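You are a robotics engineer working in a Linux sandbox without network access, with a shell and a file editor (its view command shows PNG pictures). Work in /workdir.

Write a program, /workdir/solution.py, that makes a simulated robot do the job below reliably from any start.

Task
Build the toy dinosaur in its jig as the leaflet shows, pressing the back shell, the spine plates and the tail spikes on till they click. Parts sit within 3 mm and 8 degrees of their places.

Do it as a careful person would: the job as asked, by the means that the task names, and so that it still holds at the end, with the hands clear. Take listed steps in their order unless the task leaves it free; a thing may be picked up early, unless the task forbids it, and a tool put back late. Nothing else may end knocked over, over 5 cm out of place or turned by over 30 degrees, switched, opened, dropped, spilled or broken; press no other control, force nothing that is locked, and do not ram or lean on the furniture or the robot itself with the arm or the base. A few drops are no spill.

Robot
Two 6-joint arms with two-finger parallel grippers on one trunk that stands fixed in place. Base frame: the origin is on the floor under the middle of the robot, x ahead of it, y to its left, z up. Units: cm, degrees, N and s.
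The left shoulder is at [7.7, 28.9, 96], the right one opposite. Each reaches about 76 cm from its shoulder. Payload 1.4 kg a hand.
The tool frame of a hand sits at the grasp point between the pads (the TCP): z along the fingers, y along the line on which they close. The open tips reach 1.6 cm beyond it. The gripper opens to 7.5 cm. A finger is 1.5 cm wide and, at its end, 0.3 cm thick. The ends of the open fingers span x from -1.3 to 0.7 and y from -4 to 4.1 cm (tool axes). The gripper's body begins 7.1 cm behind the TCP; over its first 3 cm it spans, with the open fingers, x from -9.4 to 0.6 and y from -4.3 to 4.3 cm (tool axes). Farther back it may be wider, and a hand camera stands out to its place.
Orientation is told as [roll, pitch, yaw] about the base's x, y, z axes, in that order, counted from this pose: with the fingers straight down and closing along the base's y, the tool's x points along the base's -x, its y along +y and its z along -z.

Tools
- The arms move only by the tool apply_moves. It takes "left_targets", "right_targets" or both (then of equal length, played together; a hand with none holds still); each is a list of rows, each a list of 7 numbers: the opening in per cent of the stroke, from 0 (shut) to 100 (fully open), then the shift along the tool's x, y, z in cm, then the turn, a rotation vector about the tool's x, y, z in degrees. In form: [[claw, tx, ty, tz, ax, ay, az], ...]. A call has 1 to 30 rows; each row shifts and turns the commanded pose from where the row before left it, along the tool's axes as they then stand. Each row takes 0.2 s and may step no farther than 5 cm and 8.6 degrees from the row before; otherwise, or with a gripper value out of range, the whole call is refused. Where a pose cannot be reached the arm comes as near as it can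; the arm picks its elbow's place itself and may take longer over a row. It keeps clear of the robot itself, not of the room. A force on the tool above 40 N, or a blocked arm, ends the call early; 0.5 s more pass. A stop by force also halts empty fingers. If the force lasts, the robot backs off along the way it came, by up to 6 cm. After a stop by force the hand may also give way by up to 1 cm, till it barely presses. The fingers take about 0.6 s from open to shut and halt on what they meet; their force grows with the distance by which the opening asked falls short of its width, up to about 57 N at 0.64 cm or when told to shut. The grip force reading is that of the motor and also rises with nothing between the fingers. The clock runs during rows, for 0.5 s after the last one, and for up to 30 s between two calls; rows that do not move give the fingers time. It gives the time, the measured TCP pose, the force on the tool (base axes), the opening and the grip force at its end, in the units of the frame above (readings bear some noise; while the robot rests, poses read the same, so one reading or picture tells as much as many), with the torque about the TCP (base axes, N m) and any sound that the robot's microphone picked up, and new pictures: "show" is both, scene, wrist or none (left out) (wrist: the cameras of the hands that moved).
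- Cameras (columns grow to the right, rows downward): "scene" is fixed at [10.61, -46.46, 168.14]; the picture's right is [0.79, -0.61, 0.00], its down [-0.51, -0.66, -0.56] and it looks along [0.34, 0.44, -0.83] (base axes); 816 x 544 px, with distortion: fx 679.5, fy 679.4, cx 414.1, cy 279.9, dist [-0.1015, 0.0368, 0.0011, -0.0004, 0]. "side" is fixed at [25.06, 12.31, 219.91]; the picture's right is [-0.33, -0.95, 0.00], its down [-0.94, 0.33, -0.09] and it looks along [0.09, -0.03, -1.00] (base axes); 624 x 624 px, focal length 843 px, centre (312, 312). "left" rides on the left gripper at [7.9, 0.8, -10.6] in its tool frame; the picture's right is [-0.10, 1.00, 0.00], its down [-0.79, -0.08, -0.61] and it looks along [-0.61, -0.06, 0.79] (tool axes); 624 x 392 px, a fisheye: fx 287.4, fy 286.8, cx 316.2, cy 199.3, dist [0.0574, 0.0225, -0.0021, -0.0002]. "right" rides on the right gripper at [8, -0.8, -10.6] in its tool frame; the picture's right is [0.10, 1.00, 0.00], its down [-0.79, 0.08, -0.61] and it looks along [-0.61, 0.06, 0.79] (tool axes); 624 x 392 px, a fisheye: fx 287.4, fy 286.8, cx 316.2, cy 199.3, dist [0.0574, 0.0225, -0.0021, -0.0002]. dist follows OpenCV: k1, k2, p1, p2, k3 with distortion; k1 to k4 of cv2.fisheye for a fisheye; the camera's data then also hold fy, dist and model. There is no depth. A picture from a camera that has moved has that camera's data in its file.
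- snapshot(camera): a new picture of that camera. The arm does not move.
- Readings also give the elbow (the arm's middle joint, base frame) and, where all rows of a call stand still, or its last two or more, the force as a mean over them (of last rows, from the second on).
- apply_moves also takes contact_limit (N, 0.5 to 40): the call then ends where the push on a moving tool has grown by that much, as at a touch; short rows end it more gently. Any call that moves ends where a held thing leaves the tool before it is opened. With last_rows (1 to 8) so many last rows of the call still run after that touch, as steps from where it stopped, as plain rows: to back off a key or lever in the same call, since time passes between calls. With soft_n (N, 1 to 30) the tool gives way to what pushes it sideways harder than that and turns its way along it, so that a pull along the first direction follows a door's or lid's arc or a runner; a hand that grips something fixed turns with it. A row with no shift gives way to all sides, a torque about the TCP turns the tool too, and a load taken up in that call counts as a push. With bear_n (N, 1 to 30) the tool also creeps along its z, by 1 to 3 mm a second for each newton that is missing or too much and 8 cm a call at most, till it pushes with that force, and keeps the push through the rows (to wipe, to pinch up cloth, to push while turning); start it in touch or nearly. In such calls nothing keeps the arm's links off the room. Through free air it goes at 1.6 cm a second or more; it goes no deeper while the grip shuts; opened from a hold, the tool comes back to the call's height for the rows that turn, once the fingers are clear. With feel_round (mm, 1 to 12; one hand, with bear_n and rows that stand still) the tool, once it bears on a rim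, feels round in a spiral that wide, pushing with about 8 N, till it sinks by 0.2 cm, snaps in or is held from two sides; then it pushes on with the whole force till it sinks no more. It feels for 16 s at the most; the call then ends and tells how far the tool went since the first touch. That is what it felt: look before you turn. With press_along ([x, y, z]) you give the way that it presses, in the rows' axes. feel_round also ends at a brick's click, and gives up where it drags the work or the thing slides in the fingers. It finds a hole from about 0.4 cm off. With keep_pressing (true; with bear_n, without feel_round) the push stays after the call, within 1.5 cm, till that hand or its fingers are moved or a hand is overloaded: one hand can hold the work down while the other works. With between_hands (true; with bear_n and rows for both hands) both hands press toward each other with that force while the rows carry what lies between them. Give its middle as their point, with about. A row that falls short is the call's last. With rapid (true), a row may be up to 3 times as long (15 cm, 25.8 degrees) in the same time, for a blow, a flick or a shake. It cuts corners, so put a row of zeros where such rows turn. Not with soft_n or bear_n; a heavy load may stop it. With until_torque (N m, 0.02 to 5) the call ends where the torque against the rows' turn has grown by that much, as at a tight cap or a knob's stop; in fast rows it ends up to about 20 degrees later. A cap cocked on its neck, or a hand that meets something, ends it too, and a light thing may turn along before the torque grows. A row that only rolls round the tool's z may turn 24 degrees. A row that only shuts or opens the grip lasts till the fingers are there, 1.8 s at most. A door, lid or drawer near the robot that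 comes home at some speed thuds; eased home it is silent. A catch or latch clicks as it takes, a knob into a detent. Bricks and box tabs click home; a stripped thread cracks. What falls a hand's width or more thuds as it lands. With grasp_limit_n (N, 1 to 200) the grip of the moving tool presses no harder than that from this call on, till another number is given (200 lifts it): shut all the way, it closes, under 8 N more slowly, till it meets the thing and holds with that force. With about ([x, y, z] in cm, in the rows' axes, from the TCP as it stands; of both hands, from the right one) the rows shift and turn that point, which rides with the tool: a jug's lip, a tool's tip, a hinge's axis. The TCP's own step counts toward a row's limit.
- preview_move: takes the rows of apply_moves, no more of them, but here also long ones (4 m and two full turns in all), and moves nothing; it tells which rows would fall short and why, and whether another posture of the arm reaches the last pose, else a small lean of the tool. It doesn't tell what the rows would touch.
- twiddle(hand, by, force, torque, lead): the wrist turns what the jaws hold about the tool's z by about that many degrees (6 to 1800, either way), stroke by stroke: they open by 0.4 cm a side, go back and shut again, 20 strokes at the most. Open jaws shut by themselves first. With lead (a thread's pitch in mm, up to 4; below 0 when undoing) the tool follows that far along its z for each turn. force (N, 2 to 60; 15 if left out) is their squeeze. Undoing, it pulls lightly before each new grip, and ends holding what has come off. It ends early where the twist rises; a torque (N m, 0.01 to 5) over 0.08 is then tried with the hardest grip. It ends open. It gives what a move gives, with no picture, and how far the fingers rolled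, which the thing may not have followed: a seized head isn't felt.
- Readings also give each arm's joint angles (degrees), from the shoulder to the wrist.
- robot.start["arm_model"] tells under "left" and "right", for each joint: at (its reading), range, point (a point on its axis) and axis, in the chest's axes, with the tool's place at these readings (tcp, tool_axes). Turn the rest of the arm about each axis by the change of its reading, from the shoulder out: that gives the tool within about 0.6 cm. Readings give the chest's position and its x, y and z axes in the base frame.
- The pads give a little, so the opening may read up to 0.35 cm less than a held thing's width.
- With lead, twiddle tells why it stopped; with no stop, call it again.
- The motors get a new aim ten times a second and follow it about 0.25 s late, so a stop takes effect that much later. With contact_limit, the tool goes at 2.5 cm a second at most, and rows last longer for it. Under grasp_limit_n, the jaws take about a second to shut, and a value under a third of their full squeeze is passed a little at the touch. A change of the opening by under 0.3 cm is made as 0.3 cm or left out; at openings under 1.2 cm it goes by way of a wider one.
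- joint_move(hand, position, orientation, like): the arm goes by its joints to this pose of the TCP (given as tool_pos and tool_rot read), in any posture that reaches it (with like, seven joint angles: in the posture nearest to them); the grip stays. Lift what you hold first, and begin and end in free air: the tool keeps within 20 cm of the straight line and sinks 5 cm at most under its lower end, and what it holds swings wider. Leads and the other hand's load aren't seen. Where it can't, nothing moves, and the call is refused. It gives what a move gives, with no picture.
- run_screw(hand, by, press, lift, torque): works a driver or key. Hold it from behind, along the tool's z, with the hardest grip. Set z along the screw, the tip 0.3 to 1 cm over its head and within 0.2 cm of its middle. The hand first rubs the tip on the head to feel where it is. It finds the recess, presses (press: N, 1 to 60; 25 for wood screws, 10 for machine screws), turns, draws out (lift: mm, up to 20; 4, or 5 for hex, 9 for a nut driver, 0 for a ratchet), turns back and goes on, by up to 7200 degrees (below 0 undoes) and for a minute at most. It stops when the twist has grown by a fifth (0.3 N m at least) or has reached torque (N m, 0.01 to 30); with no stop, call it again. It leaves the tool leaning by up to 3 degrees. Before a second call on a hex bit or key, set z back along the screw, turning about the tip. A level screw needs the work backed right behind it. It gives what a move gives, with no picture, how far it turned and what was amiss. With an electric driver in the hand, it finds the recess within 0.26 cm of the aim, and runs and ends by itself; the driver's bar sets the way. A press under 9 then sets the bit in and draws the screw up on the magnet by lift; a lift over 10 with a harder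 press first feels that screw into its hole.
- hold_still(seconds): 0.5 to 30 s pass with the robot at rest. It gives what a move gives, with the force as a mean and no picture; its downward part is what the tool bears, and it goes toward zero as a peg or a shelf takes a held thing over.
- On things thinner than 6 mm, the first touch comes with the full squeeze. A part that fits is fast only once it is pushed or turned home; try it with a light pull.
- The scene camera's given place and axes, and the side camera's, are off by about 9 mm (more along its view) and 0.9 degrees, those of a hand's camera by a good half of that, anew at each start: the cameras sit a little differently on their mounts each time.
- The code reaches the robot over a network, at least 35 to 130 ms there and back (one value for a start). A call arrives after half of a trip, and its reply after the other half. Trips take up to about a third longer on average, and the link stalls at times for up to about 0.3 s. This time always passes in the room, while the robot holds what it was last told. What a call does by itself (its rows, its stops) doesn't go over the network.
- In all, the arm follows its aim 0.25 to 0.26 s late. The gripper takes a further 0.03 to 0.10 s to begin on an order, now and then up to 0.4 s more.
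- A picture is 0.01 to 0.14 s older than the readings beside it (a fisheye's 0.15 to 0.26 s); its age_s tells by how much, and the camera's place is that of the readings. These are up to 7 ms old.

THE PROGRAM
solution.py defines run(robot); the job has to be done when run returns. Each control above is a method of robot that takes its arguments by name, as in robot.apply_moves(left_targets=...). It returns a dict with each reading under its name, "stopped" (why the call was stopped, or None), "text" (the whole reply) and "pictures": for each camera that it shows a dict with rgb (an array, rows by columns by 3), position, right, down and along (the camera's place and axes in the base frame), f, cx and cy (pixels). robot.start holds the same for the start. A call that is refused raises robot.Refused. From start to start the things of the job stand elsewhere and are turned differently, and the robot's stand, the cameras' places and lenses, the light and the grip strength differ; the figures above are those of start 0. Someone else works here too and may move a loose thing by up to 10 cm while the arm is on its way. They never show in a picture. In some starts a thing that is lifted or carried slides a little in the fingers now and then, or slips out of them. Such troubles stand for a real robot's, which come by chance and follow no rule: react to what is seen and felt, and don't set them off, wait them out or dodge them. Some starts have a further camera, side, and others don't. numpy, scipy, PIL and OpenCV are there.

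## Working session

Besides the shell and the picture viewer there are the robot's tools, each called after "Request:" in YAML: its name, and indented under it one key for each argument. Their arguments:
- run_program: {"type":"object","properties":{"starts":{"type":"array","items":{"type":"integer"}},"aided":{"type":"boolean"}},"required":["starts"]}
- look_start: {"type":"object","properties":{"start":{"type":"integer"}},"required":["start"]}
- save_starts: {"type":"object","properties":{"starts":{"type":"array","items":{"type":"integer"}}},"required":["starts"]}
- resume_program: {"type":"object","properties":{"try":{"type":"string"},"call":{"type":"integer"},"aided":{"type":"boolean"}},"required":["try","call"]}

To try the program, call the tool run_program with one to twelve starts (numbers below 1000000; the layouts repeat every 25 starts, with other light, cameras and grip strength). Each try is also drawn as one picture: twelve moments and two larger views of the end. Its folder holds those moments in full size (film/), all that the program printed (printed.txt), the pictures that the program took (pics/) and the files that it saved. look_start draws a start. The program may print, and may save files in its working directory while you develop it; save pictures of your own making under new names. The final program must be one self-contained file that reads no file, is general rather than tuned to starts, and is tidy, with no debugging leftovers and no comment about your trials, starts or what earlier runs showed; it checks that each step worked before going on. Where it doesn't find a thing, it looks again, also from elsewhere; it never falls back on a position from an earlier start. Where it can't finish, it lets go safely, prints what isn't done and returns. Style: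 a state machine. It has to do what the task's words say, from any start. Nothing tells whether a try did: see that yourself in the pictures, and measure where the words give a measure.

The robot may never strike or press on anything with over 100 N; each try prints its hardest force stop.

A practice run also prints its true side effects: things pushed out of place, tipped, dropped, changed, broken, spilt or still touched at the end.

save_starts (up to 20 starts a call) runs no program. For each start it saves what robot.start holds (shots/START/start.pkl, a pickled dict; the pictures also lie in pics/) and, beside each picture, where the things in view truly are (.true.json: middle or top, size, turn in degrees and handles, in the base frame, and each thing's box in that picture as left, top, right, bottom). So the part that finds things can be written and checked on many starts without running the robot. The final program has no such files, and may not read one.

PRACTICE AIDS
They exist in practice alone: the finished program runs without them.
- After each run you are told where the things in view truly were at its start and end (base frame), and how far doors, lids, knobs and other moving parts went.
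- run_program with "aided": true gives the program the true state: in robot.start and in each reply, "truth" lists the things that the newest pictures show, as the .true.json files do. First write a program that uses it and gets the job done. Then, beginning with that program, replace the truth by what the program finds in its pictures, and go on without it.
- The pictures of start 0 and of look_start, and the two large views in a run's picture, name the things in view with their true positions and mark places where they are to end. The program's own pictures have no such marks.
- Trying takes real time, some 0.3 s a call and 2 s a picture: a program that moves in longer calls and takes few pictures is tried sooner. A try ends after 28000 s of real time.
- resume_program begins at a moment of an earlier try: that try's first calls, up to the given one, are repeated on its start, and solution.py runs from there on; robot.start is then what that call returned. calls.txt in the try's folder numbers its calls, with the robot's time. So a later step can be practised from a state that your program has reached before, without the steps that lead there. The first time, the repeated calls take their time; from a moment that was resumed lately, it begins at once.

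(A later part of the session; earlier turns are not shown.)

```bash
cd /workdir && cat src/a_geometry.py src/b0_paints.py src/b1_models.py
```

```text
"""Builds the toy dinosaur in its jig.

Units are cm, degrees, N and s; poses are 4 x 4 matrices. The "world" frame is
the base frame, pinned to the jig and its table as they are first seen.
"""
import functools
import itertools

import cv2
import numpy as np
from scipy import ndimage
from scipy.spatial import ConvexHull


# ---------------------------------------------------------------- geometry

X, Y, Z = np.eye(3)
DOWN = np.diag([-1.0, 1, -1, 1])


def unit(v):
    v = np.asarray(v, float)
    return v / np.maximum(np.linalg.norm(v, axis=-1, keepdims=True), 1e-12)


def length(v):
    return float(np.linalg.norm(v))


def rotation(vector):
    """The matrix of a rotation vector given in degrees."""
    return cv2.Rodrigues(np.radians(np.asarray(vector, float)))[0]


def rotation_vector(rot):
    """The rotation vector of a matrix, in degrees."""
    axis = np.array([rot[2, 1] - rot[1, 2], rot[0, 2] - rot[2, 0], rot[1, 0] - rot[0, 1]]) / 2
    sine, cosine = length(axis), (np.trace(rot) - 1) / 2
    if sine < 1e-4 and cosine < 0:
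        return np.degrees(cv2.Rodrigues(np.ascontiguousarray(rot))[0].ravel())
    return axis * np.degrees(np.arctan2(sine, cosine)) / max(sine, 1e-12)


def pose(position=(0, 0, 0), rot=None):
    out = np.eye(4)
    out[:3, 3] = position
    if rot is not None:
        out[:3, :3] = rot
    return out


def turned(vector):
    return pose(rot=rotation(vector))


def inverse(frame):
    return np.linalg.inv(frame)


def carry(frame, points):
    """The points moved by a frame, or by each of several frames."""
    shift = frame[:3, 3] if frame.ndim == 2 else frame[:, None, :3, 3]
    return np.asarray(points, float) @ frame[..., :3, :3].swapaxes(-1, -2) + shift


def shifted(frame, shift):
    return pose(shift) @ frame


def twisted(frame, twist, pivot):
    """The frame shifted by twist[:3] and turned by twist[3:] about a world point."""
    rot = rotation(twist[3:])
    return pose(pivot + twist[:3] + rot @ (frame[:3, 3] - pivot), rot @ frame[:3, :3])


def twist_between(start, end, point=(0, 0, 0)):
    """Shift of a point riding on the frame, and turn, from start to end in world axes."""
    return np.r_[carry(end, point) - carry(start, point),
                 rotation_vector(end[:3, :3] @ start[:3, :3].T)]


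def blend(start, end, share):
    return twisted(start, twist_between(start, end) * share, start[:3, 3])


def angle_between(a, b):
    return float(np.degrees(np.arccos(np.clip(unit(a) @ unit(b), -1, 1))))


def heading(vector):
    return float(np.degrees(np.arctan2(vector[1], vector[0])))


def stiffness(shift, turn, axes=None):
    """The weight matrix of a pose known to these spreads (cm, degrees) along given axes."""
    spread = np.r_[np.broadcast_to(shift, 3), np.broadcast_to(turn, 3)]
    basis = np.kron(np.eye(2), np.eye(3) if axes is None else axes)
    return basis @ np.diag(spread ** -2.0) @ basis.T


class Shape:
    """A union of painted convex pieces. Rims are outlines of faces that border on a hollow."""

    def __init__(self, pieces, rims=()):
        vertices, planes, edges, sides, paints = [], [], [], [], []
        for points, paint in pieces:
            hull = ConvexHull(points)
            first = sum(map(len, vertices))
            face, corner = np.nonzero(hull.neighbors > np.arange(len(hull.simplices))[:, None])
            normals = hull.equations[np.c_[face, hull.neighbors[face, corner]], :3]
            bent = (normals[:, 0] * normals[:, 1]).sum(1) < 1 - 1e-9
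            ends = hull.simplices[face[:, None], (corner[:, None] + [1, 2]) % 3]
            edges.append(ends[bent] + first)
            sides.append(normals[bent])
            paints.append(np.full(bent.sum(), paint))
            planes.append(np.unique(hull.equations.round(6), axis=0))
            vertices.append(np.asarray(points, float))
        self.paints = np.array([paint for _, paint in pieces])
        self.centres = np.array([(v.min(0) + v.max(0)) / 2 for v in vertices])
        self.radii = np.array([np.linalg.norm(v - c, axis=1).max()
                               for v, c in zip(vertices, self.centres)])
        most = max(map(len, planes))
        self.planes = np.array([np.resize(p, (most, 4)) for p in planes], np.float32)
        self.corners, self.breaks = np.vstack(vertices), np.cumsum([len(v) for v in vertices[:-1]], dtype=int)
        self.bounds = np.array([self.corners.min(0), self.corners.max(0)])
        self.centre = self.bounds.mean(0)
        self.radius = np.linalg.norm(self.corners - self.centre, axis=1).max()
        solid_edges = sum(map(len, edges))
        for line, normal in rims:
            line = np.asarray(line, float)
            index = np.arange(len(line) - 1) + sum(map(len, vertices))
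            away = unit(np.cross(np.diff(line, axis=0), normal))
            edges.append(np.c_[index, index + 1])
            sides.append(np.stack([np.broadcast_to(normal, away.shape), away], 1))
            paints.append(np.full(len(index), pieces[0][1]))
            vertices.append(line)
        self.vertices, self.edges = np.vstack(vertices), np.vstack(edges)
        self.sides, self.edge_paints = np.vstack(sides), np.concatenate(paints)
        self.is_rim = np.arange(len(self.edges)) >= solid_edges

    def skin(self):
        """Points along the edges, a few millimetres apart."""
        points = np.vstack([np.linspace(a, b, int(length(b - a) / 0.4) + 2)
                            for a, b in self.vertices[self.edges[~self.is_rim]]])
        points = points[np.argsort(-np.linalg.norm(points - self.centre, axis=1))]
        return points[np.unique((points * 12 / np.sqrt(8 * self.radius)).round(), axis=0, return_index=True)[1]]

    def first_hit(self, eye, rays):
        """Distance to, and paint of, what each unit ray from the eye meets first."""
        depth, paint = np.full(len(rays), np.inf), np.full(len(rays), -1)
        to_centre = self.centres - eye
        ahead = rays @ to_centre.T
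        spare = (to_centre ** 2).sum(1) - self.radii ** 2
        ray, piece = np.nonzero((spare < 0) | (ahead > 0) & (ahead ** 2 > spare))
        if len(ray):
            height = (self.planes[..., :3] @ eye + self.planes[..., 3]).astype(np.float32)[piece]
            slope = (self.planes[piece, :, :3] @ rays[ray, :, None].astype(np.float32))[..., 0]
            cross = -height / np.where(slope == 0, 1e-9, slope)
            enter = np.where(slope < 0, cross, -np.inf).max(1)
            leave = np.where(slope >= 0, cross, np.inf).min(1)
            hit = np.nonzero((enter < leave) & (enter > 0))[0]
            hit = hit[np.argsort(-enter[hit])]
            depth[ray[hit]], paint[ray[hit]] = enter[hit], self.paints[piece[hit]]
        return depth, paint

    def clearance(self, points, limit):
        """A lower bound of each point's distance from the shape, cut off at the limit."""
        out = np.full(len(points), float(limit))
        apart = ((points[:, None] - self.centres) ** 2).sum(2)
        point, piece = np.nonzero(apart < (self.radii + limit) ** 2)
        if len(point):
            planes = self.planes[piece]
            height = (planes[..., :3] @ points[point, :, None].astype(np.float32))[..., 0]
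            np.minimum.at(out, point, (height + planes[..., 3]).max(1))
        return out


class Body:
    """A shape at a pose. Fitting moves it about its pivot, held by its prior."""

    def __init__(self, shape, frame, name=""):
        self.shape, self.pose, self.name = shape, frame, name
        self.pivot = shape.centre
        self.prior = None

    @property
    def centre(self):
        return carry(self.pose, self.shape.centre)


# ---------------------------------------------------------------- colours

MAT, BLUE, WHITE, GREEN, TEAL, CREAM, YELLOW, ORANGE, RED, DARK = range(10)
# Per paint, the corners of the region of log(red / green), log(blue / green) that it shows in any light.
PAINT_REGIONS = [
    [(0.15, -0.17), (0.21, -0.22), (0.23, -0.3), (0.17, -0.26)], [(-0.18, 0.23), (-0.15, 0.13), (-0.05, 0.08)],
    [(-0.03, 0.03), (0.05, -0.08), (0, -0.05)], [(-0.2, -0.17), (-0.55, -0.42), (-0.75, -0.75), (-0.11, -0.42)],
    [(-0.2, -0.02), (-0.8, -0.11), (-0.8, -0.17), (-0.22, -0.13)], [(-0.01, -0.12), (0.05, -0.5), (0.16, -0.47)],
    [(0.11, -0.5), (0.15, -0.5), (0.19, -1.45), (0.13, -1.45)], [(0.32, -0.26), (0.48, -0.42), (0.6, -1), (0.48, -0.8)],
    [(0.35, -0.02), (1.15, -0.04), (1.15, -0.16)], [(-0.04, 0.06), (0.05, -0.06), (0, 0)]]
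MAT_CHROMA = np.array([0.2, -0.24])


def chroma(rgb):
    logs = np.log(np.maximum(rgb, 0) + 10.0)
    return logs[..., ::2] - logs[..., 1:2]


def chroma_cells(values):
    return np.clip(np.asarray(values) * 100 + 150.5, 0, 300).astype(np.int32)


def make_paint_table():
    table = []
    for corners in PAINT_REGIONS:
        outside = cv2.fillConvexPoly(np.ones((301, 301), np.uint8), cv2.convexHull(chroma_cells(corners)), 0)
        table.append(np.exp(-0.5 * (ndimage.distance_transform_edt(outside.T) / 4.5) ** 2))
    return np.array(table, np.float32)


PAINT_TABLE = make_paint_table()


def paint_match(rgb, paint):
    """How well colours suit a paint, from 0 to 1."""
    cells = chroma_cells(chroma(rgb))
    match = PAINT_TABLE[paint, cells[..., 0], cells[..., 1]]
    return np.where(paint == DARK, match * np.clip((135 - rgb.mean(-1)) / 40, 0, 1), match)


# ---------------------------------------------------------------- shapes

def box(x0, x1, y0, y1, z0, z1):
    return np.array(list(itertools.product((x0, x1), (y0, y1), (z0, z1))), float)


def loft(rings, paint):
    return [(np.vstack(pair), paint) for pair in zip(rings, rings[1:])]


def circle(centre, radius, corners=12):
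    """A level circle that runs clockwise, as the rim of a hole does."""
    angle = -np.linspace(0, 2 * np.pi, corners + 1)
    return np.asarray(centre, float) + radius * np.c_[np.cos(angle), np.sin(angle), 0 * angle]


def rectangle(x0, x1, y0, y1, z):
    return np.array([(x0, y0, z), (x1, y0, z), (x1, y1, z), (x0, y1, z), (x0, y0, z)], float)


# Per level z of a finger: its back edge (x) and its inner and outer face (y).
FINGER_LEVELS = [(1.63, -0.42, 0, 0.36), (0.9, -1.05, 0, 0.47), (0.2, -1.62, 0, 0.58), (-0.52, -2.1, 0, 0.69),
                 (-2.33, -3.87, 0.14, 1.43), (-3.25, -4.7, 0.22, 1.8), (-4.15, -5.95, 0.3, 2.17),
                 (-5.9, -9.4, 0.45, 2.7)]
FINGERS = [Shape(loft([box(back, 0.42, side * inner, side * outer, z, z)[::2]
                       for z, back, inner, outer in FINGER_LEVELS], DARK)) for side in (1, -1)]
PALM = Shape([(box(-9.4, 0.6, -4.4, 4.4, -11, -6.9), DARK), (box(-9, 0.8, -6.4, 6.4, -7, -5.6), DARK)])


def gripper(tool, width):
    return [Body(FINGERS[0], tool @ pose(Y * width / 2), "finger"),
            Body(FINGERS[1], tool @ pose(-Y * width / 2), "finger"), Body(PALM, tool, "palm")]


def oval(a, b, power=2.0, corners=16):
    """A superellipse with these half axes, as rows of two coordinates."""
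    angle = np.linspace(0, 2 * np.pi, corners, endpoint=False)
    ring = np.c_[np.cos(angle), np.sin(angle)].round(9)
    return np.sign(ring) * np.abs(ring) ** (2 / power) * [a, b]


def section(x, half_width, bottom, top, power=2.0, corners=16):
    ring = oval(half_width, (top - bottom) / 2, power, corners) + [0, (top + bottom) / 2]
    return np.insert(ring, 0, x, axis=1)


def level(z, half_depth, half_width, power=2.0, corners=16, x=0.0, y=0.0):
    return np.insert(oval(half_depth, half_width, power, corners) + [x, y], 2, z, axis=1)


def stud(height, neck, reach, flange, thickness):
    """A flanged stud that stands out along -x."""
    return [(np.vstack([section(x, radius, height - radius, height + radius) for x in ends]), GREEN)
            for radius, ends in ((neck, (0.05, -reach)), (flange, (-reach, -reach - thickness)))]


def boss(x, z, paint):
    return np.vstack([level(h, 0.93, 0.48, 2.9, 12, x) for h in (z, z - 1.2)]), paint


def slot(x, z):
    return rectangle(x - 0.43, x + 0.43, -0.18, 0.18, z)[::-1], Z


def mirrored(points):
    return [np.asarray(points, float) * [x, y, 1] for x in (1, -1) for y in (1, -1)]


def flat(points, z=0.0):
    return np.insert(np.asarray(points, float), 2, z, axis=1)


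def make_bench():
    """Jig, mat and racks. The origin lies on the mat under the cradle; the head end is +y."""
    jig = [(box(-2.6, 2.6, -6.87, 6.87, 1, 3.8), WHITE), (box(-5.44, 5.44, -19.46, 15.96, 0, 1), BLUE),
           (box(-4.71, -3.3, 10.22, 14.23, 1, 1.01), WHITE), (box(-4.71, -3.3, -18.02, -14.01, 1, 1.01), WHITE)]
    jig_rims = [(rectangle(-2.6, 2.6, -6.87, 6.87, 3.8), Z)]
    for half, y0, y1 in ((1.65, 11.04, 13.51), (2.19, -17.99, -14.33)):
        jig.append((box(-half, half, y0, y1, 1, 4.2), WHITE))
        jig += [(box(side * half, side * (half - 0.35), y0, y1, 4.2, 4.69), WHITE) for side in (1, -1)]
        top = rectangle(0.35 - half, half - 0.35, y0, y1, 4.2)
        jig_rims += [(top[:2], Z), (top[2:4], Z)]
    racks = [(3.5, 11.98, -42.75, -23.77), (-3, 0, -40.75, -24.76)]
    rack_rims = [(rectangle(*rack, 1.2), Z) for rack in racks]
    rack_rims += [(circle((-1.5, -38.76 + 4 * k, 1.2), 0.26), Z) for k in range(4)]
    mat = [(box(*MAT_EDGES, TABLE_Z, 0), MAT), (box(-17.04, -15.61, -45.78, -36.77, 0, 0.01), WHITE)]
    return [Body(Shape(jig, jig_rims), np.eye(4), "jig"), Body(Shape(mat), np.eye(4), "mat"),
            Body(Shape([(box(*rack, 0, 1.2), WHITE) for rack in racks], rack_rims), np.eye(4), "racks")]


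def make_belly():
    """The origin is the middle of the top face; x runs along the shell."""
    stations = [(4.37, 2.71, 2.6), (5.22, 2.6, 2.42), (5.98, 2.25, 2.24), (6.54, 1.79, 1.87), (6.8, 1.24, 1.38)]
    notch = 0.88

    def wall(x, width, depth, z):
        return x, width * (1 - (z / depth) ** 3.8) ** (1 / 3.8), -z

    keel = [wall(*s, notch + (s[2] - notch) * share) for s in stations for share in (0, 0.3, 0.6, 0.85, 0.97)]
    edge = [(3.61, 2.71, 2.6)] + stations
    corner = [wall(*s, z) for s in edge for z in (0, notch)] + [*box(3.61, 6.8, 0.51, 0.51, -notch, 0)[::1]]
    pieces = [np.vstack(mirrored(keel)), box(-2.79, 2.79, -2.7, 2.7, -notch, 0), *mirrored(corner)]
    middle = [(2.11, 0), (2.11, 2.34), (2.79, 2.34), (2.79, 2.7), (0, 2.7)]
    end = [(3.61, 2.34), (4.39, 2.34), (4.39, 1.09), (6.44, 1.09), (6.44, 0.51), (6.8, 0.51),
           *[s[:2] for s in edge[::-1]], (3.61, 2.34)]
    rims = [(line[::way], Z) for face in (middle, end) for line, way in zip(mirrored(flat(face)), (1, -1, -1, 1))]
    rims += [(circle(centre, 0.23), Z) for centre in mirrored((*PEG, 0))]
    return Shape([(piece, CREAM) for piece in pieces], rims)


def make_back():
    """The origin is the middle of the face that meets the belly."""
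    plan = np.vstack(mirrored(flat([(0.675, 1), (0.778, 0.957), (0.937, 0.718), (0.985, 0.533), (1, 0.4)])))
    rings = [plan * [a, b, 0] + Z * z for z, a, b in ((0, 6.79, 2.68), (0.78, 6.8, 2.66), (1.56, 6.53, 2.52),
                                                      (2.27, 5.93, 2.0), (3.05, 4.12, 1.3), (3.5, 2.13, 0.43))]
    pegs = [(np.vstack([level(z, 0.2, 0.2, 2, 8, x, y) for z in (0.1, -0.6)]), TEAL)
            for x, y, _ in mirrored((*PEG, 0))]
    return Shape(loft(rings[:4], TEAL) + [(np.vstack(rings[3:]), TEAL)] + pegs
                 + [boss(*s, TEAL) for s in BACK_SLOTS], [slot(*s) for s in BACK_SLOTS])


def make_leg():
    """The origin lies under the flat inner face; x points to the toes."""
    rings = [level(z, a, b, 2.6, 20, a) for z, a, b in (
        (0, 0.96, 1.14), (0.1, 0.98, 1.18), (1.39, 0.77, 0.89), (2.33, 0.8, 0.97), (3.56, 0.885, 1.29),
        (4.67, 0.885, 1.29), (5.35, 0.705, 0.98), (5.7, 0.39, 0.4))]
    return Shape([(np.vstack(rings[a:b]), GREEN) for a, b in ((0, 3), (2, 4), (3, 6), (5, 8))]
                 + stud(4.35, 0.35, 0.54, 0.62, 0.21))


def make_head():
    """The origin lies under the face that carries the stud; x points to the snout."""
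    rings = [section(*s, 2.83, 20) for s in (
        (0, 1.19, 0, 2.58), (2.08, 1.0, 0.32, 2.42), (3.63, 0.865, 0.38, 2.12), (4.89, 1.07, 0, 2.24),
        (6.41, 0.915, 0.05, 1.75), (7.48, 0.63, 0.15, 1.27), (7.81, 0.24, 0.44, 0.97))]
    return Shape([(np.vstack(rings[a:b]), GREEN) for a, b in ((0, 2), (1, 3), (2, 4), (3, 5), (4, 7))]
                 + stud(1.05, 0.45, 0.52, 0.775, 0.2) + [boss(*NECK_SLOT, GREEN)], [slot(*NECK_SLOT)])


def make_tail():
    """The origin lies under the face that carries the stud; x points to the club."""
    rings = [section(*s, 20) for s in (
        (0, 1.185, 0, 2.59, 2.85), (3.23, 1.005, 0.03, 2.14, 2.85), (6.21, 0.825, 0.04, 1.57, 2.85),
        (7.27, 1.595, 0, 1.45, 4.8), (11.22, 1.595, 0, 1.47, 4.8), (12.07, 0.7, 0.37, 1.13, 4.8),
        (12.19, 0.25, 0.51, 0.93, 4.8))]
    return Shape([(np.vstack(rings[a:b]), GREEN) for a, b in ((0, 3), (2, 4), (3, 7))]
                 + stud(1.05, 0.45, 0.52, 0.775, 0.2) + [boss(*s, GREEN) for s in TAIL_SLOTS],
                 [slot(*s) for s in TAIL_SLOTS] + [(circle(hole, 0.225), Z) for hole in CLUB_HOLES])


def make_plate(half_width, height, paint):
    """The origin is the middle of the shoulder over the tab; x runs along the plate."""
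    edge = [(0.7, 0.15, 0), (half_width, 0.15, 0.466 * height), (0.16, 0.15, height)]
    face = [(0.64, 0.25, 0.06), (half_width - 0.08, 0.25, 0.466 * height), (0.11, 0.25, height - 0.08)]
    return Shape([(np.vstack(mirrored(edge + face)), paint), (box(-0.4, 0.4, -0.15, 0.15, -0.7, 0.1), paint)])


def make_spike():
    """The origin is the middle of the shoulder over the pin."""
    body = np.vstack([level(z, r, r) for z, r in ((0, 0.6), (0.9, 0.6), (2.58, 0.15))])
    return Shape([(body, CREAM), (np.vstack([level(z, 0.2, 0.2, 2, 8) for z in (0.1, -0.63)]), CREAM)])


TABLE_Z = -0.8
MAT_EDGES = (-17.46, 15.42, -47.21, 38.73)
PEG = (1.3, 1.6)
BACK_SLOTS = [(4.8, 3.12), (2.4, 3.52), (0, 3.62), (-2.4, 3.52), (-4.8, 3.12)]
NECK_SLOT = (1.71, 2.68)
TAIL_SLOTS = [(1.61, 2.6), (4.3, 2.14)]
CLUB_HOLES = [(x, y, 1.41) for x in (8.11, 10.51) for y in (0.9, -0.9)]
SHAPES = {"belly": make_belly(), "back": make_back(), "leg": make_leg(), "head": make_head(),
          "tail": make_tail(), "spike": make_spike(), "small plate": make_plate(0.94, 1.89, YELLOW),
          "medium plate": make_plate(1.05, 2.45, ORANGE), "large plate": make_plate(1.1, 2.96, RED)}
```

```bash
cd /workdir && cat src/c_fitting.py src/d_kinematics.py
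```

```text
# ---------------------------------------------------------------- pictures and fitting

LENS_CIRCLE = 345
EDGE_SWELL = 0.3


class View:
    """One picture of a hand camera, with the camera's pose in the world."""

    def __init__(self, picture, frame, balance=(0.0, 0.0)):
        gains = np.exp(-np.insert(balance, 1, 0.0)).astype(np.float32)
        self.image = (picture["rgb"] + np.float32(10)) * gains - 10
        self.focal = np.array([picture["f"], picture.get("fy", picture["f"])])
        self.middle = np.array([picture["cx"], picture["cy"]])
        self.bend = np.r_[picture["dist"][3::-1], 1.0]
        self.size = np.array(self.image.shape[1::-1])
        self.pose = frame
        self.pivot = np.array([0.0, 0.0, 13.0])
        self.prior = None
        self.riders = []

    @property
    def eye(self):
        return self.pose[:3, 3]

    @property
    def blockers(self):
        """The bodies that ride with the camera, placed in the world."""
        return [Body(rider.shape, self.pose @ rider.pose) for rider in self.riders]

    def project(self, points):
        local = (points - self.eye) @ self.pose[:3, :3]
        across = np.maximum(np.hypot(local[..., 0], local[..., 1]), 1e-9)
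        angle = np.minimum(np.arctan2(across, local[..., 2]), 1.5)
        scale = angle * np.polyval(self.bend, angle ** 2) / across
        return local[..., :2] * scale[..., None] * self.focal + self.middle

    def rays(self, pixels):
        flat = (np.asarray(pixels, float) - self.middle) / self.focal
        radius = np.maximum(np.linalg.norm(flat, axis=-1, keepdims=True), 1e-9)
        angle = radius
        for _ in range(8):
            angle = radius / np.polyval(self.bend, angle ** 2)
        return np.concatenate([flat / radius * np.sin(angle), np.cos(angle)], -1) @ self.pose[:3, :3].T

    def on_level(self, pixels, height):
        rays = self.rays(pixels)
        return self.eye + rays * ((height - self.eye[2]) / np.minimum(rays[..., 2:], -1e-3))

    def contains(self, pixels, margin=4):
        inside = ((pixels > margin) & (pixels < self.size - 1 - margin)).all(-1)
        return inside & (np.linalg.norm(pixels - self.size / 2, axis=-1) < LENS_CIRCLE - margin)

    def sample(self, pixels):
        pixels = pixels.astype(np.float32)
        return cv2.remap(self.image, pixels[..., 0], pixels[..., 1], cv2.INTER_LINEAR,
                         borderMode=cv2.BORDER_REPLICATE)


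def first_hit(bodies, eye, rays):
    """Distance, paint and index of the body that each ray meets first."""
    depth, paint, which = np.full(len(rays), np.inf), np.full(len(rays), -1), np.full(len(rays), -1)
    for index, body in enumerate(bodies):
        to_centre = body.centre - eye
        ahead, spare = rays @ to_centre, to_centre @ to_centre - body.shape.radius ** 2
        near = np.nonzero((spare < 0) | (ahead > 0) & (ahead ** 2 > spare))[0]
        if len(near):
            met, colour = body.shape.first_hit(carry(inverse(body.pose), eye), rays[near] @ body.pose[:3, :3])
            first = met < depth[near]
            near = near[first]
            depth[near], paint[near], which[near] = met[first], colour[first], index
    return depth, paint, which


class Outline:
    """The points of a body's contour that a view should show, and the edges found near them."""

    def __init__(self, view, body, scene, most=400):
        self.view, self.body, shape = view, body, body.shape
        eye = carry(inverse(body.pose), view.eye)
        start, end = shape.vertices[shape.edges[:, 0]], shape.vertices[shape.edges[:, 1]]
        facing = ((eye - start)[:, None] * shape.sides).sum(2) > 0
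        edge = np.nonzero(np.where(shape.is_rim, facing[:, 0], facing[:, 0] != facing[:, 1]))[0]
        start, end = start[edge], end[edge]
        spans = np.cumsum(np.linalg.norm(unit(start - eye) - unit(end - eye), axis=1)) * view.focal[0]
        self.spacing = max(1.5, spans[-1] / (3 * most))
        marks = np.arange(self.spacing / 2, spans[-1], self.spacing)
        slot = np.searchsorted(spans, marks)
        share = 1 - (spans[slot] - marks) / np.diff(spans, prepend=0)[slot]
        edge, along = edge[slot], (end - start)[slot]
        points = start[slot] + along * share[:, None]
        rim = shape.is_rim[edge]
        outward = unit(np.cross(along, points - eye))
        hint = np.where(rim[:, None], shape.sides[edge, 1], shape.sides[edge].sum(1))
        outward *= np.sign((outward * hint).sum(1))[:, None]
        outward = outward @ body.pose[:3, :3].T

        world = carry(body.pose, points)
        keep = np.nonzero(view.contains(view.project(world)))[0]
        keep = keep[self._visible(world[keep], outward[keep], rim[keep], shape.edge_paints[edge[keep]], scene)]
        if len(keep) > most:
            self.spacing *= len(keep) / most
            keep = keep[np.linspace(0, len(keep) - 1, most).astype(int)]
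        self.points, self.edge, self.share, self.rim = points[keep], edge[keep], share[keep], rim[keep]
        self.paint = shape.edge_paints[self.edge]
        self.pixels = view.project(world[keep])
        tangent = unit(view.project(world[keep] + 0.01 * unit(along[keep]) @ body.pose[:3, :3].T) - self.pixels)
        normals = tangent[:, ::-1] * [1, -1]
        push = view.project(world[keep] + 0.01 * outward[keep]) - self.pixels
        self.normals = normals * np.sign((normals * push).sum(1))[:, None]
        self.swell = 0.0
        self.support = np.zeros(len(keep))

    def __len__(self):
        return len(self.points)

    def _visible(self, world, outward, rim, paint, scene):
        eye = self.view.eye
        distance = np.linalg.norm(world - eye, axis=1)
        pixel = distance / self.view.focal[0]
        step = outward * (np.where(rim, 0.8, 1.6) * pixel)[:, None]
        bodies = [self.body] + [b for b in scene if b is not self.body] + self.view.blockers
        hits = first_hit(bodies, eye, unit(np.vstack([world - step, world + step]) - eye))
        (near, far), (own_paint, other_paint), (owner, other) = (h.reshape(2, -1) for h in hits)
        slack = 0.12 + 6 * pixel
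        clear = (owner == 0) & (own_paint == paint) & (far > distance - slack)
        return clear & np.where(rim, (near > distance - slack) & (other == 0) & (other_paint == paint),
                                (other_paint != paint) & (near > distance - 3 * slack))

    def search(self, reach):
        """Finds the likeliest edges within reach (pixels) along each normal."""
        step = 0.5 if reach <= 8 else 1.0
        gap = int(round(2 / step))
        offsets = np.arange(-reach - 3, reach + 3.01, step)
        line = self.pixels[:, None] + offsets[:, None] * self.normals[:, None]
        side = (self.normals[:, ::-1] * [1, -1])[:, None]
        profile = sum(self.view.sample(line + k * side) for k in (-1, 0, 1)) / 3
        slope = ndimage.gaussian_filter1d(profile, 0.8 / step, axis=1, order=1) / step
        inner, outer = np.roll(profile, gap, 1), np.roll(profile, -gap, 1)
        grey = slope.mean(2)
        strength = np.sqrt(0.5 * grey ** 2 + 2 * ((slope - grey[..., None]) ** 2).sum(2))
        contrast = strength / ((inner + outer).mean(2) / 2 + 25)
        match = paint_match(profile, self.paint[:, None])
        within, beyond = np.roll(match, gap, 1), np.roll(match, -gap, 1)
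        score = contrast ** 2 / (contrast ** 2 + 0.03 ** 2) * np.where(
            self.rim[:, None], within * (grey < 0), within * (1 - 0.8 * beyond))
        before, after = np.roll(strength, 1, 1), np.roll(strength, -1, 1)
        score *= (strength > before) & (strength >= after) & (np.abs(offsets) <= reach)
        score *= self.view.contains(line, 1)
        best = np.argsort(-score, axis=1)[:, :3]
        refined = offsets + step * np.clip((after - before) / np.maximum(
            4 * strength - 2 * (before + after), 1e-6), -0.5, 0.5)
        self.found = np.take_along_axis(refined, best, 1)
        self.scores = np.take_along_axis(score, best, 1)

    def equations(self, spread):
        """World points, their pixel gradients, the misses and the weights at this spread."""
        view, world = self.view, carry(self.body.pose, self.points)
        pixels = view.project(world + 1e-3 * np.vstack([np.zeros(3), np.eye(3)])[:, None])
        across = ((pixels - self.pixels) * self.normals).sum(2)
        gradient = (across[1:] - across[0]).T * 1e3
        misses = self.found - (across[0] + self.swell * ~self.rim)[:, None]
        odds = self.scores * np.exp(-0.5 * (misses / spread) ** 2)
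        self.support = odds.max(1)
        total = odds.sum(1) + 1e-12
        weight = total / (total + 0.15) * min(self.spacing, 8) / 8 / (0.45 * spread) ** 2
        return world, gradient, (odds * misses).sum(1) / total, weight


def adjust(outlines, free, spread):
    """One Gauss-Newton step on the free views and bodies. Returns their joint weight matrix."""
    size = 6 * len(free)
    normal, rhs = np.eye(size + len(outlines)) * 1e-6, np.zeros(size + len(outlines))
    slots = {id(item): 6 * k for k, item in enumerate(free)}
    for k, outline in enumerate(outlines):
        world, gradient, miss, weight = outline.equations(spread)
        columns, blocks = [size + k], [~outline.rim[:, None]]
        for item, sign in ((outline.body, 1), (outline.view, -1)):
            if id(item) in slots:
                lever = np.radians(np.cross(world - carry(item.pose, item.pivot), gradient))
                columns += range(slots[id(item)], slots[id(item)] + 6)
                blocks += [sign * gradient, sign * lever]
        jacobian = np.hstack(blocks)
        normal[np.ix_(columns, columns)] += jacobian.T @ (jacobian * weight[:, None])
        rhs[columns] += jacobian.T @ (miss * weight)
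        normal[size + k, size + k] += EDGE_SWELL ** -2
        rhs[size + k] -= outline.swell * EDGE_SWELL ** -2
    for k, item in enumerate(free):
        expected, weights = item.prior
        normal[6 * k:6 * k + 6, 6 * k:6 * k + 6] += weights
        rhs[6 * k:6 * k + 6] += weights @ twist_between(item.pose, expected, item.pivot)
    step = np.linalg.solve(normal, rhs)
    for k, item in enumerate(free):
        item.pose = twisted(item.pose, step[6 * k:6 * k + 6], carry(item.pose, item.pivot))
    for k, outline in enumerate(outlines):
        outline.swell += step[size + k]
    return normal


def fit(pairs, free, scene, reaches=(10, 4), most=400):
    """Moves the free views and bodies till each (view, body) pair's contour lies on the edges."""
    for reach in reaches:
        outlines = [o for o in (Outline(view, body, scene, most) for view, body in pairs) if len(o)]
        for outline in outlines:
            outline.search(reach)
        for spread in np.geomspace(0.6 * reach, max(0.8, 0.12 * reach), 6):
            normal = adjust(outlines, free, spread)
    covariance = np.linalg.inv(normal)
    for k, item in enumerate(free):
        item.covariance = covariance[6 * k:6 * k + 6, 6 * k:6 * k + 6]
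    return outlines


def support(outlines, body=None):
    """The share of the expected contour that the pictures bear out."""
    chosen = [o for o in outlines if body is None or o.body is body]
    return sum(o.support.sum() * o.spacing for o in chosen) / max(sum(len(o) * o.spacing for o in chosen), 20)


def pan_onto(view, bodies, scene, reach):
    """Turns the view by the shift of the whole picture that puts most contour on edges."""
    outlines = [o for o in (Outline(view, body, scene, 150) for body in bodies) if len(o)]
    if not outlines:
        return
    for outline in outlines:
        outline.search(reach)
    normals, found, pixels = (np.vstack([getattr(o, key) for o in outlines]) for key in ("normals", "found", "pixels"))
    scores = np.vstack([o.scores * o.spacing for o in outlines])
    shifts = np.array(list(itertools.product(np.arange(-reach, reach + 1, 2.0), repeat=2)))
    votes = (scores * np.exp(-0.5 * ((found - (shifts @ normals.T)[..., None]) / 4) ** 2)).max(2).sum(1)
    middle = pixels.mean(0)
    turn = np.degrees(np.cross(view.rays(middle + shifts[votes.argmax()]), view.rays(middle)))
    view.pose = twisted(view.pose, np.r_[0, 0, 0, turn], view.eye)


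# ---------------------------------------------------------------- kinematics

MOTORS = [0, 1, 3, 4, 5, 6]


def read_pose(reply, side):
    roll, pitch, yaw = reply[side + "_tool_rot"]
    return pose(reply[side + "_tool_pos"], rotation(Z * yaw) @ rotation(Y * pitch) @ rotation(X * roll)) @ DOWN


class Chain:
    """One arm's joints in the base frame. Angles and poses may come in batches."""

    def __init__(self, start, side):
        model = start["arm_model"][side]
        chest = pose(start["chest position"], np.array(start["chest axes"]).T)
        self.home = np.array(model["at"])[MOTORS]
        self.low, self.high = np.array(model["range"])[MOTORS].T
        self.safe = (np.maximum(self.low + 4, [-180, -60, 28, -90, 25, -180]),
                     np.minimum(self.high - 4, [180, 110, 170, 90, 155, 180]))
        self.points = carry(chest, np.array(model["point"])[MOTORS])
        self.axes = unit(np.array(model["axis"])[MOTORS] @ chest[:3, :3].T)
        left, _, right = np.linalg.svd(np.array(model["tool_axes"]).T)
        self.tool = chest @ pose(model["tcp"], left @ right)
        self.generators = np.zeros((6, 4, 4))
        for generator, axis, point in zip(self.generators, self.axes, self.points):
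            generator[:3, :3] = np.cross(np.eye(3), axis)
            generator[:3, 3] = np.cross(point, axis)

    def links(self, angles):
        """How each of the six links has moved from the home posture."""
        turn = np.radians(angles - self.home)[..., None, None]
        links = np.eye(4) + np.sin(turn) * self.generators + (1 - np.cos(turn)) * (self.generators @ self.generators)
        for k in range(1, 6):
            links[..., k, :, :] = links[..., k - 1, :, :] @ links[..., k, :, :]
        return links

    def forward(self, angles):
        return self.links(angles)[..., 5, :, :] @ self.tool

    def joints(self, angles):
        """The tool's pose, and a point on and the direction of each joint's axis."""
        links = self.links(angles)
        points = (links[..., :3, :3] @ self.points[..., None])[..., 0] + links[..., :3, 3]
        return links[..., 5, :, :] @ self.tool, points, (links[..., :3, :3] @ self.axes[..., None])[..., 0]

    def jacobian(self, angles):
        """The tool's pose, and its shift (cm) and turn (degrees) per degree of each joint."""
        tool, points, axes = self.joints(angles)
        shift = np.radians(np.cross(axes, tool[..., None, :3, 3] - points))
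        return tool, np.concatenate([shift, axes], -1).swapaxes(-1, -2)

    def solve(self, goal, angles=None, limits=None, turn_weight=0.3):
        """Joint angles for the goal, and by how much (about in cm) they miss it."""
        if angles is None:
            angles = self.first_guess(goal)
        low, high = limits or (self.low, self.high)
        scale = np.repeat([1, turn_weight], 3)
        for _ in range(14):
            tool, jacobian = self.jacobian(angles)
            turn = np.cross(tool[..., :3, :3], goal[..., :3, :3], axis=-2).sum(-1) / 2
            miss = np.concatenate([goal[..., :3, 3] - tool[..., :3, 3], np.degrees(turn)], -1) * scale
            if np.abs(miss).max() < 1e-4:
                break
            across = (jacobian * scale[:, None]).swapaxes(-1, -2)
            pull = across @ miss[..., None]
            free = ~np.where(pull[..., 0] < 0, angles <= low, angles >= high)[..., None]
            across = across * free
            step = np.linalg.solve(across @ across.swapaxes(-1, -2) + 2e-5 * np.eye(6), pull * free)[..., 0]
            step *= np.minimum(1, 25 / np.maximum(np.abs(step).max(-1, keepdims=True), 1e-9))
            angles = np.clip(angles + step, low, high)
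        flipped = (tool[..., :3, :3] * goal[..., :3, :3]).sum((-1, -2)) < 1
        return angles, np.linalg.norm(miss, axis=-1) + 30 * flipped

    def first_guess(self, goal):
        """A posture near the goal: the arm swung toward the wrist, the hand rolled to suit."""
        wrist = goal[..., :3, 3] - 16.7 * goal[..., :3, 2] - 4.4 * goal[..., :3, 0] - self.points[0]
        swing = np.arctan2(wrist[..., 1], wrist[..., 0])
        angles = np.zeros(swing.shape + (6,)) + [0, 40, 70, 60, 90, 0]
        angles[..., 0] = np.degrees(swing) * np.sign(self.axes[0, 2])
        outward = np.cos(swing) * goal[..., 0, 2] + np.sin(swing) * goal[..., 1, 2]
        angles[..., 3] -= np.degrees(np.arctan2(outward, -goal[..., 2, 2]))
        tool, _, axes = self.joints(angles)
        sine = (np.cross(tool[..., :3, 1], goal[..., :3, 1]) * axes[..., 5, :]).sum(-1)
        angles[..., 5] = np.degrees(np.arctan2(sine, (tool[..., :3, 1] * goal[..., :3, 1]).sum(-1)))
        return np.clip(angles, self.low, self.high)
```

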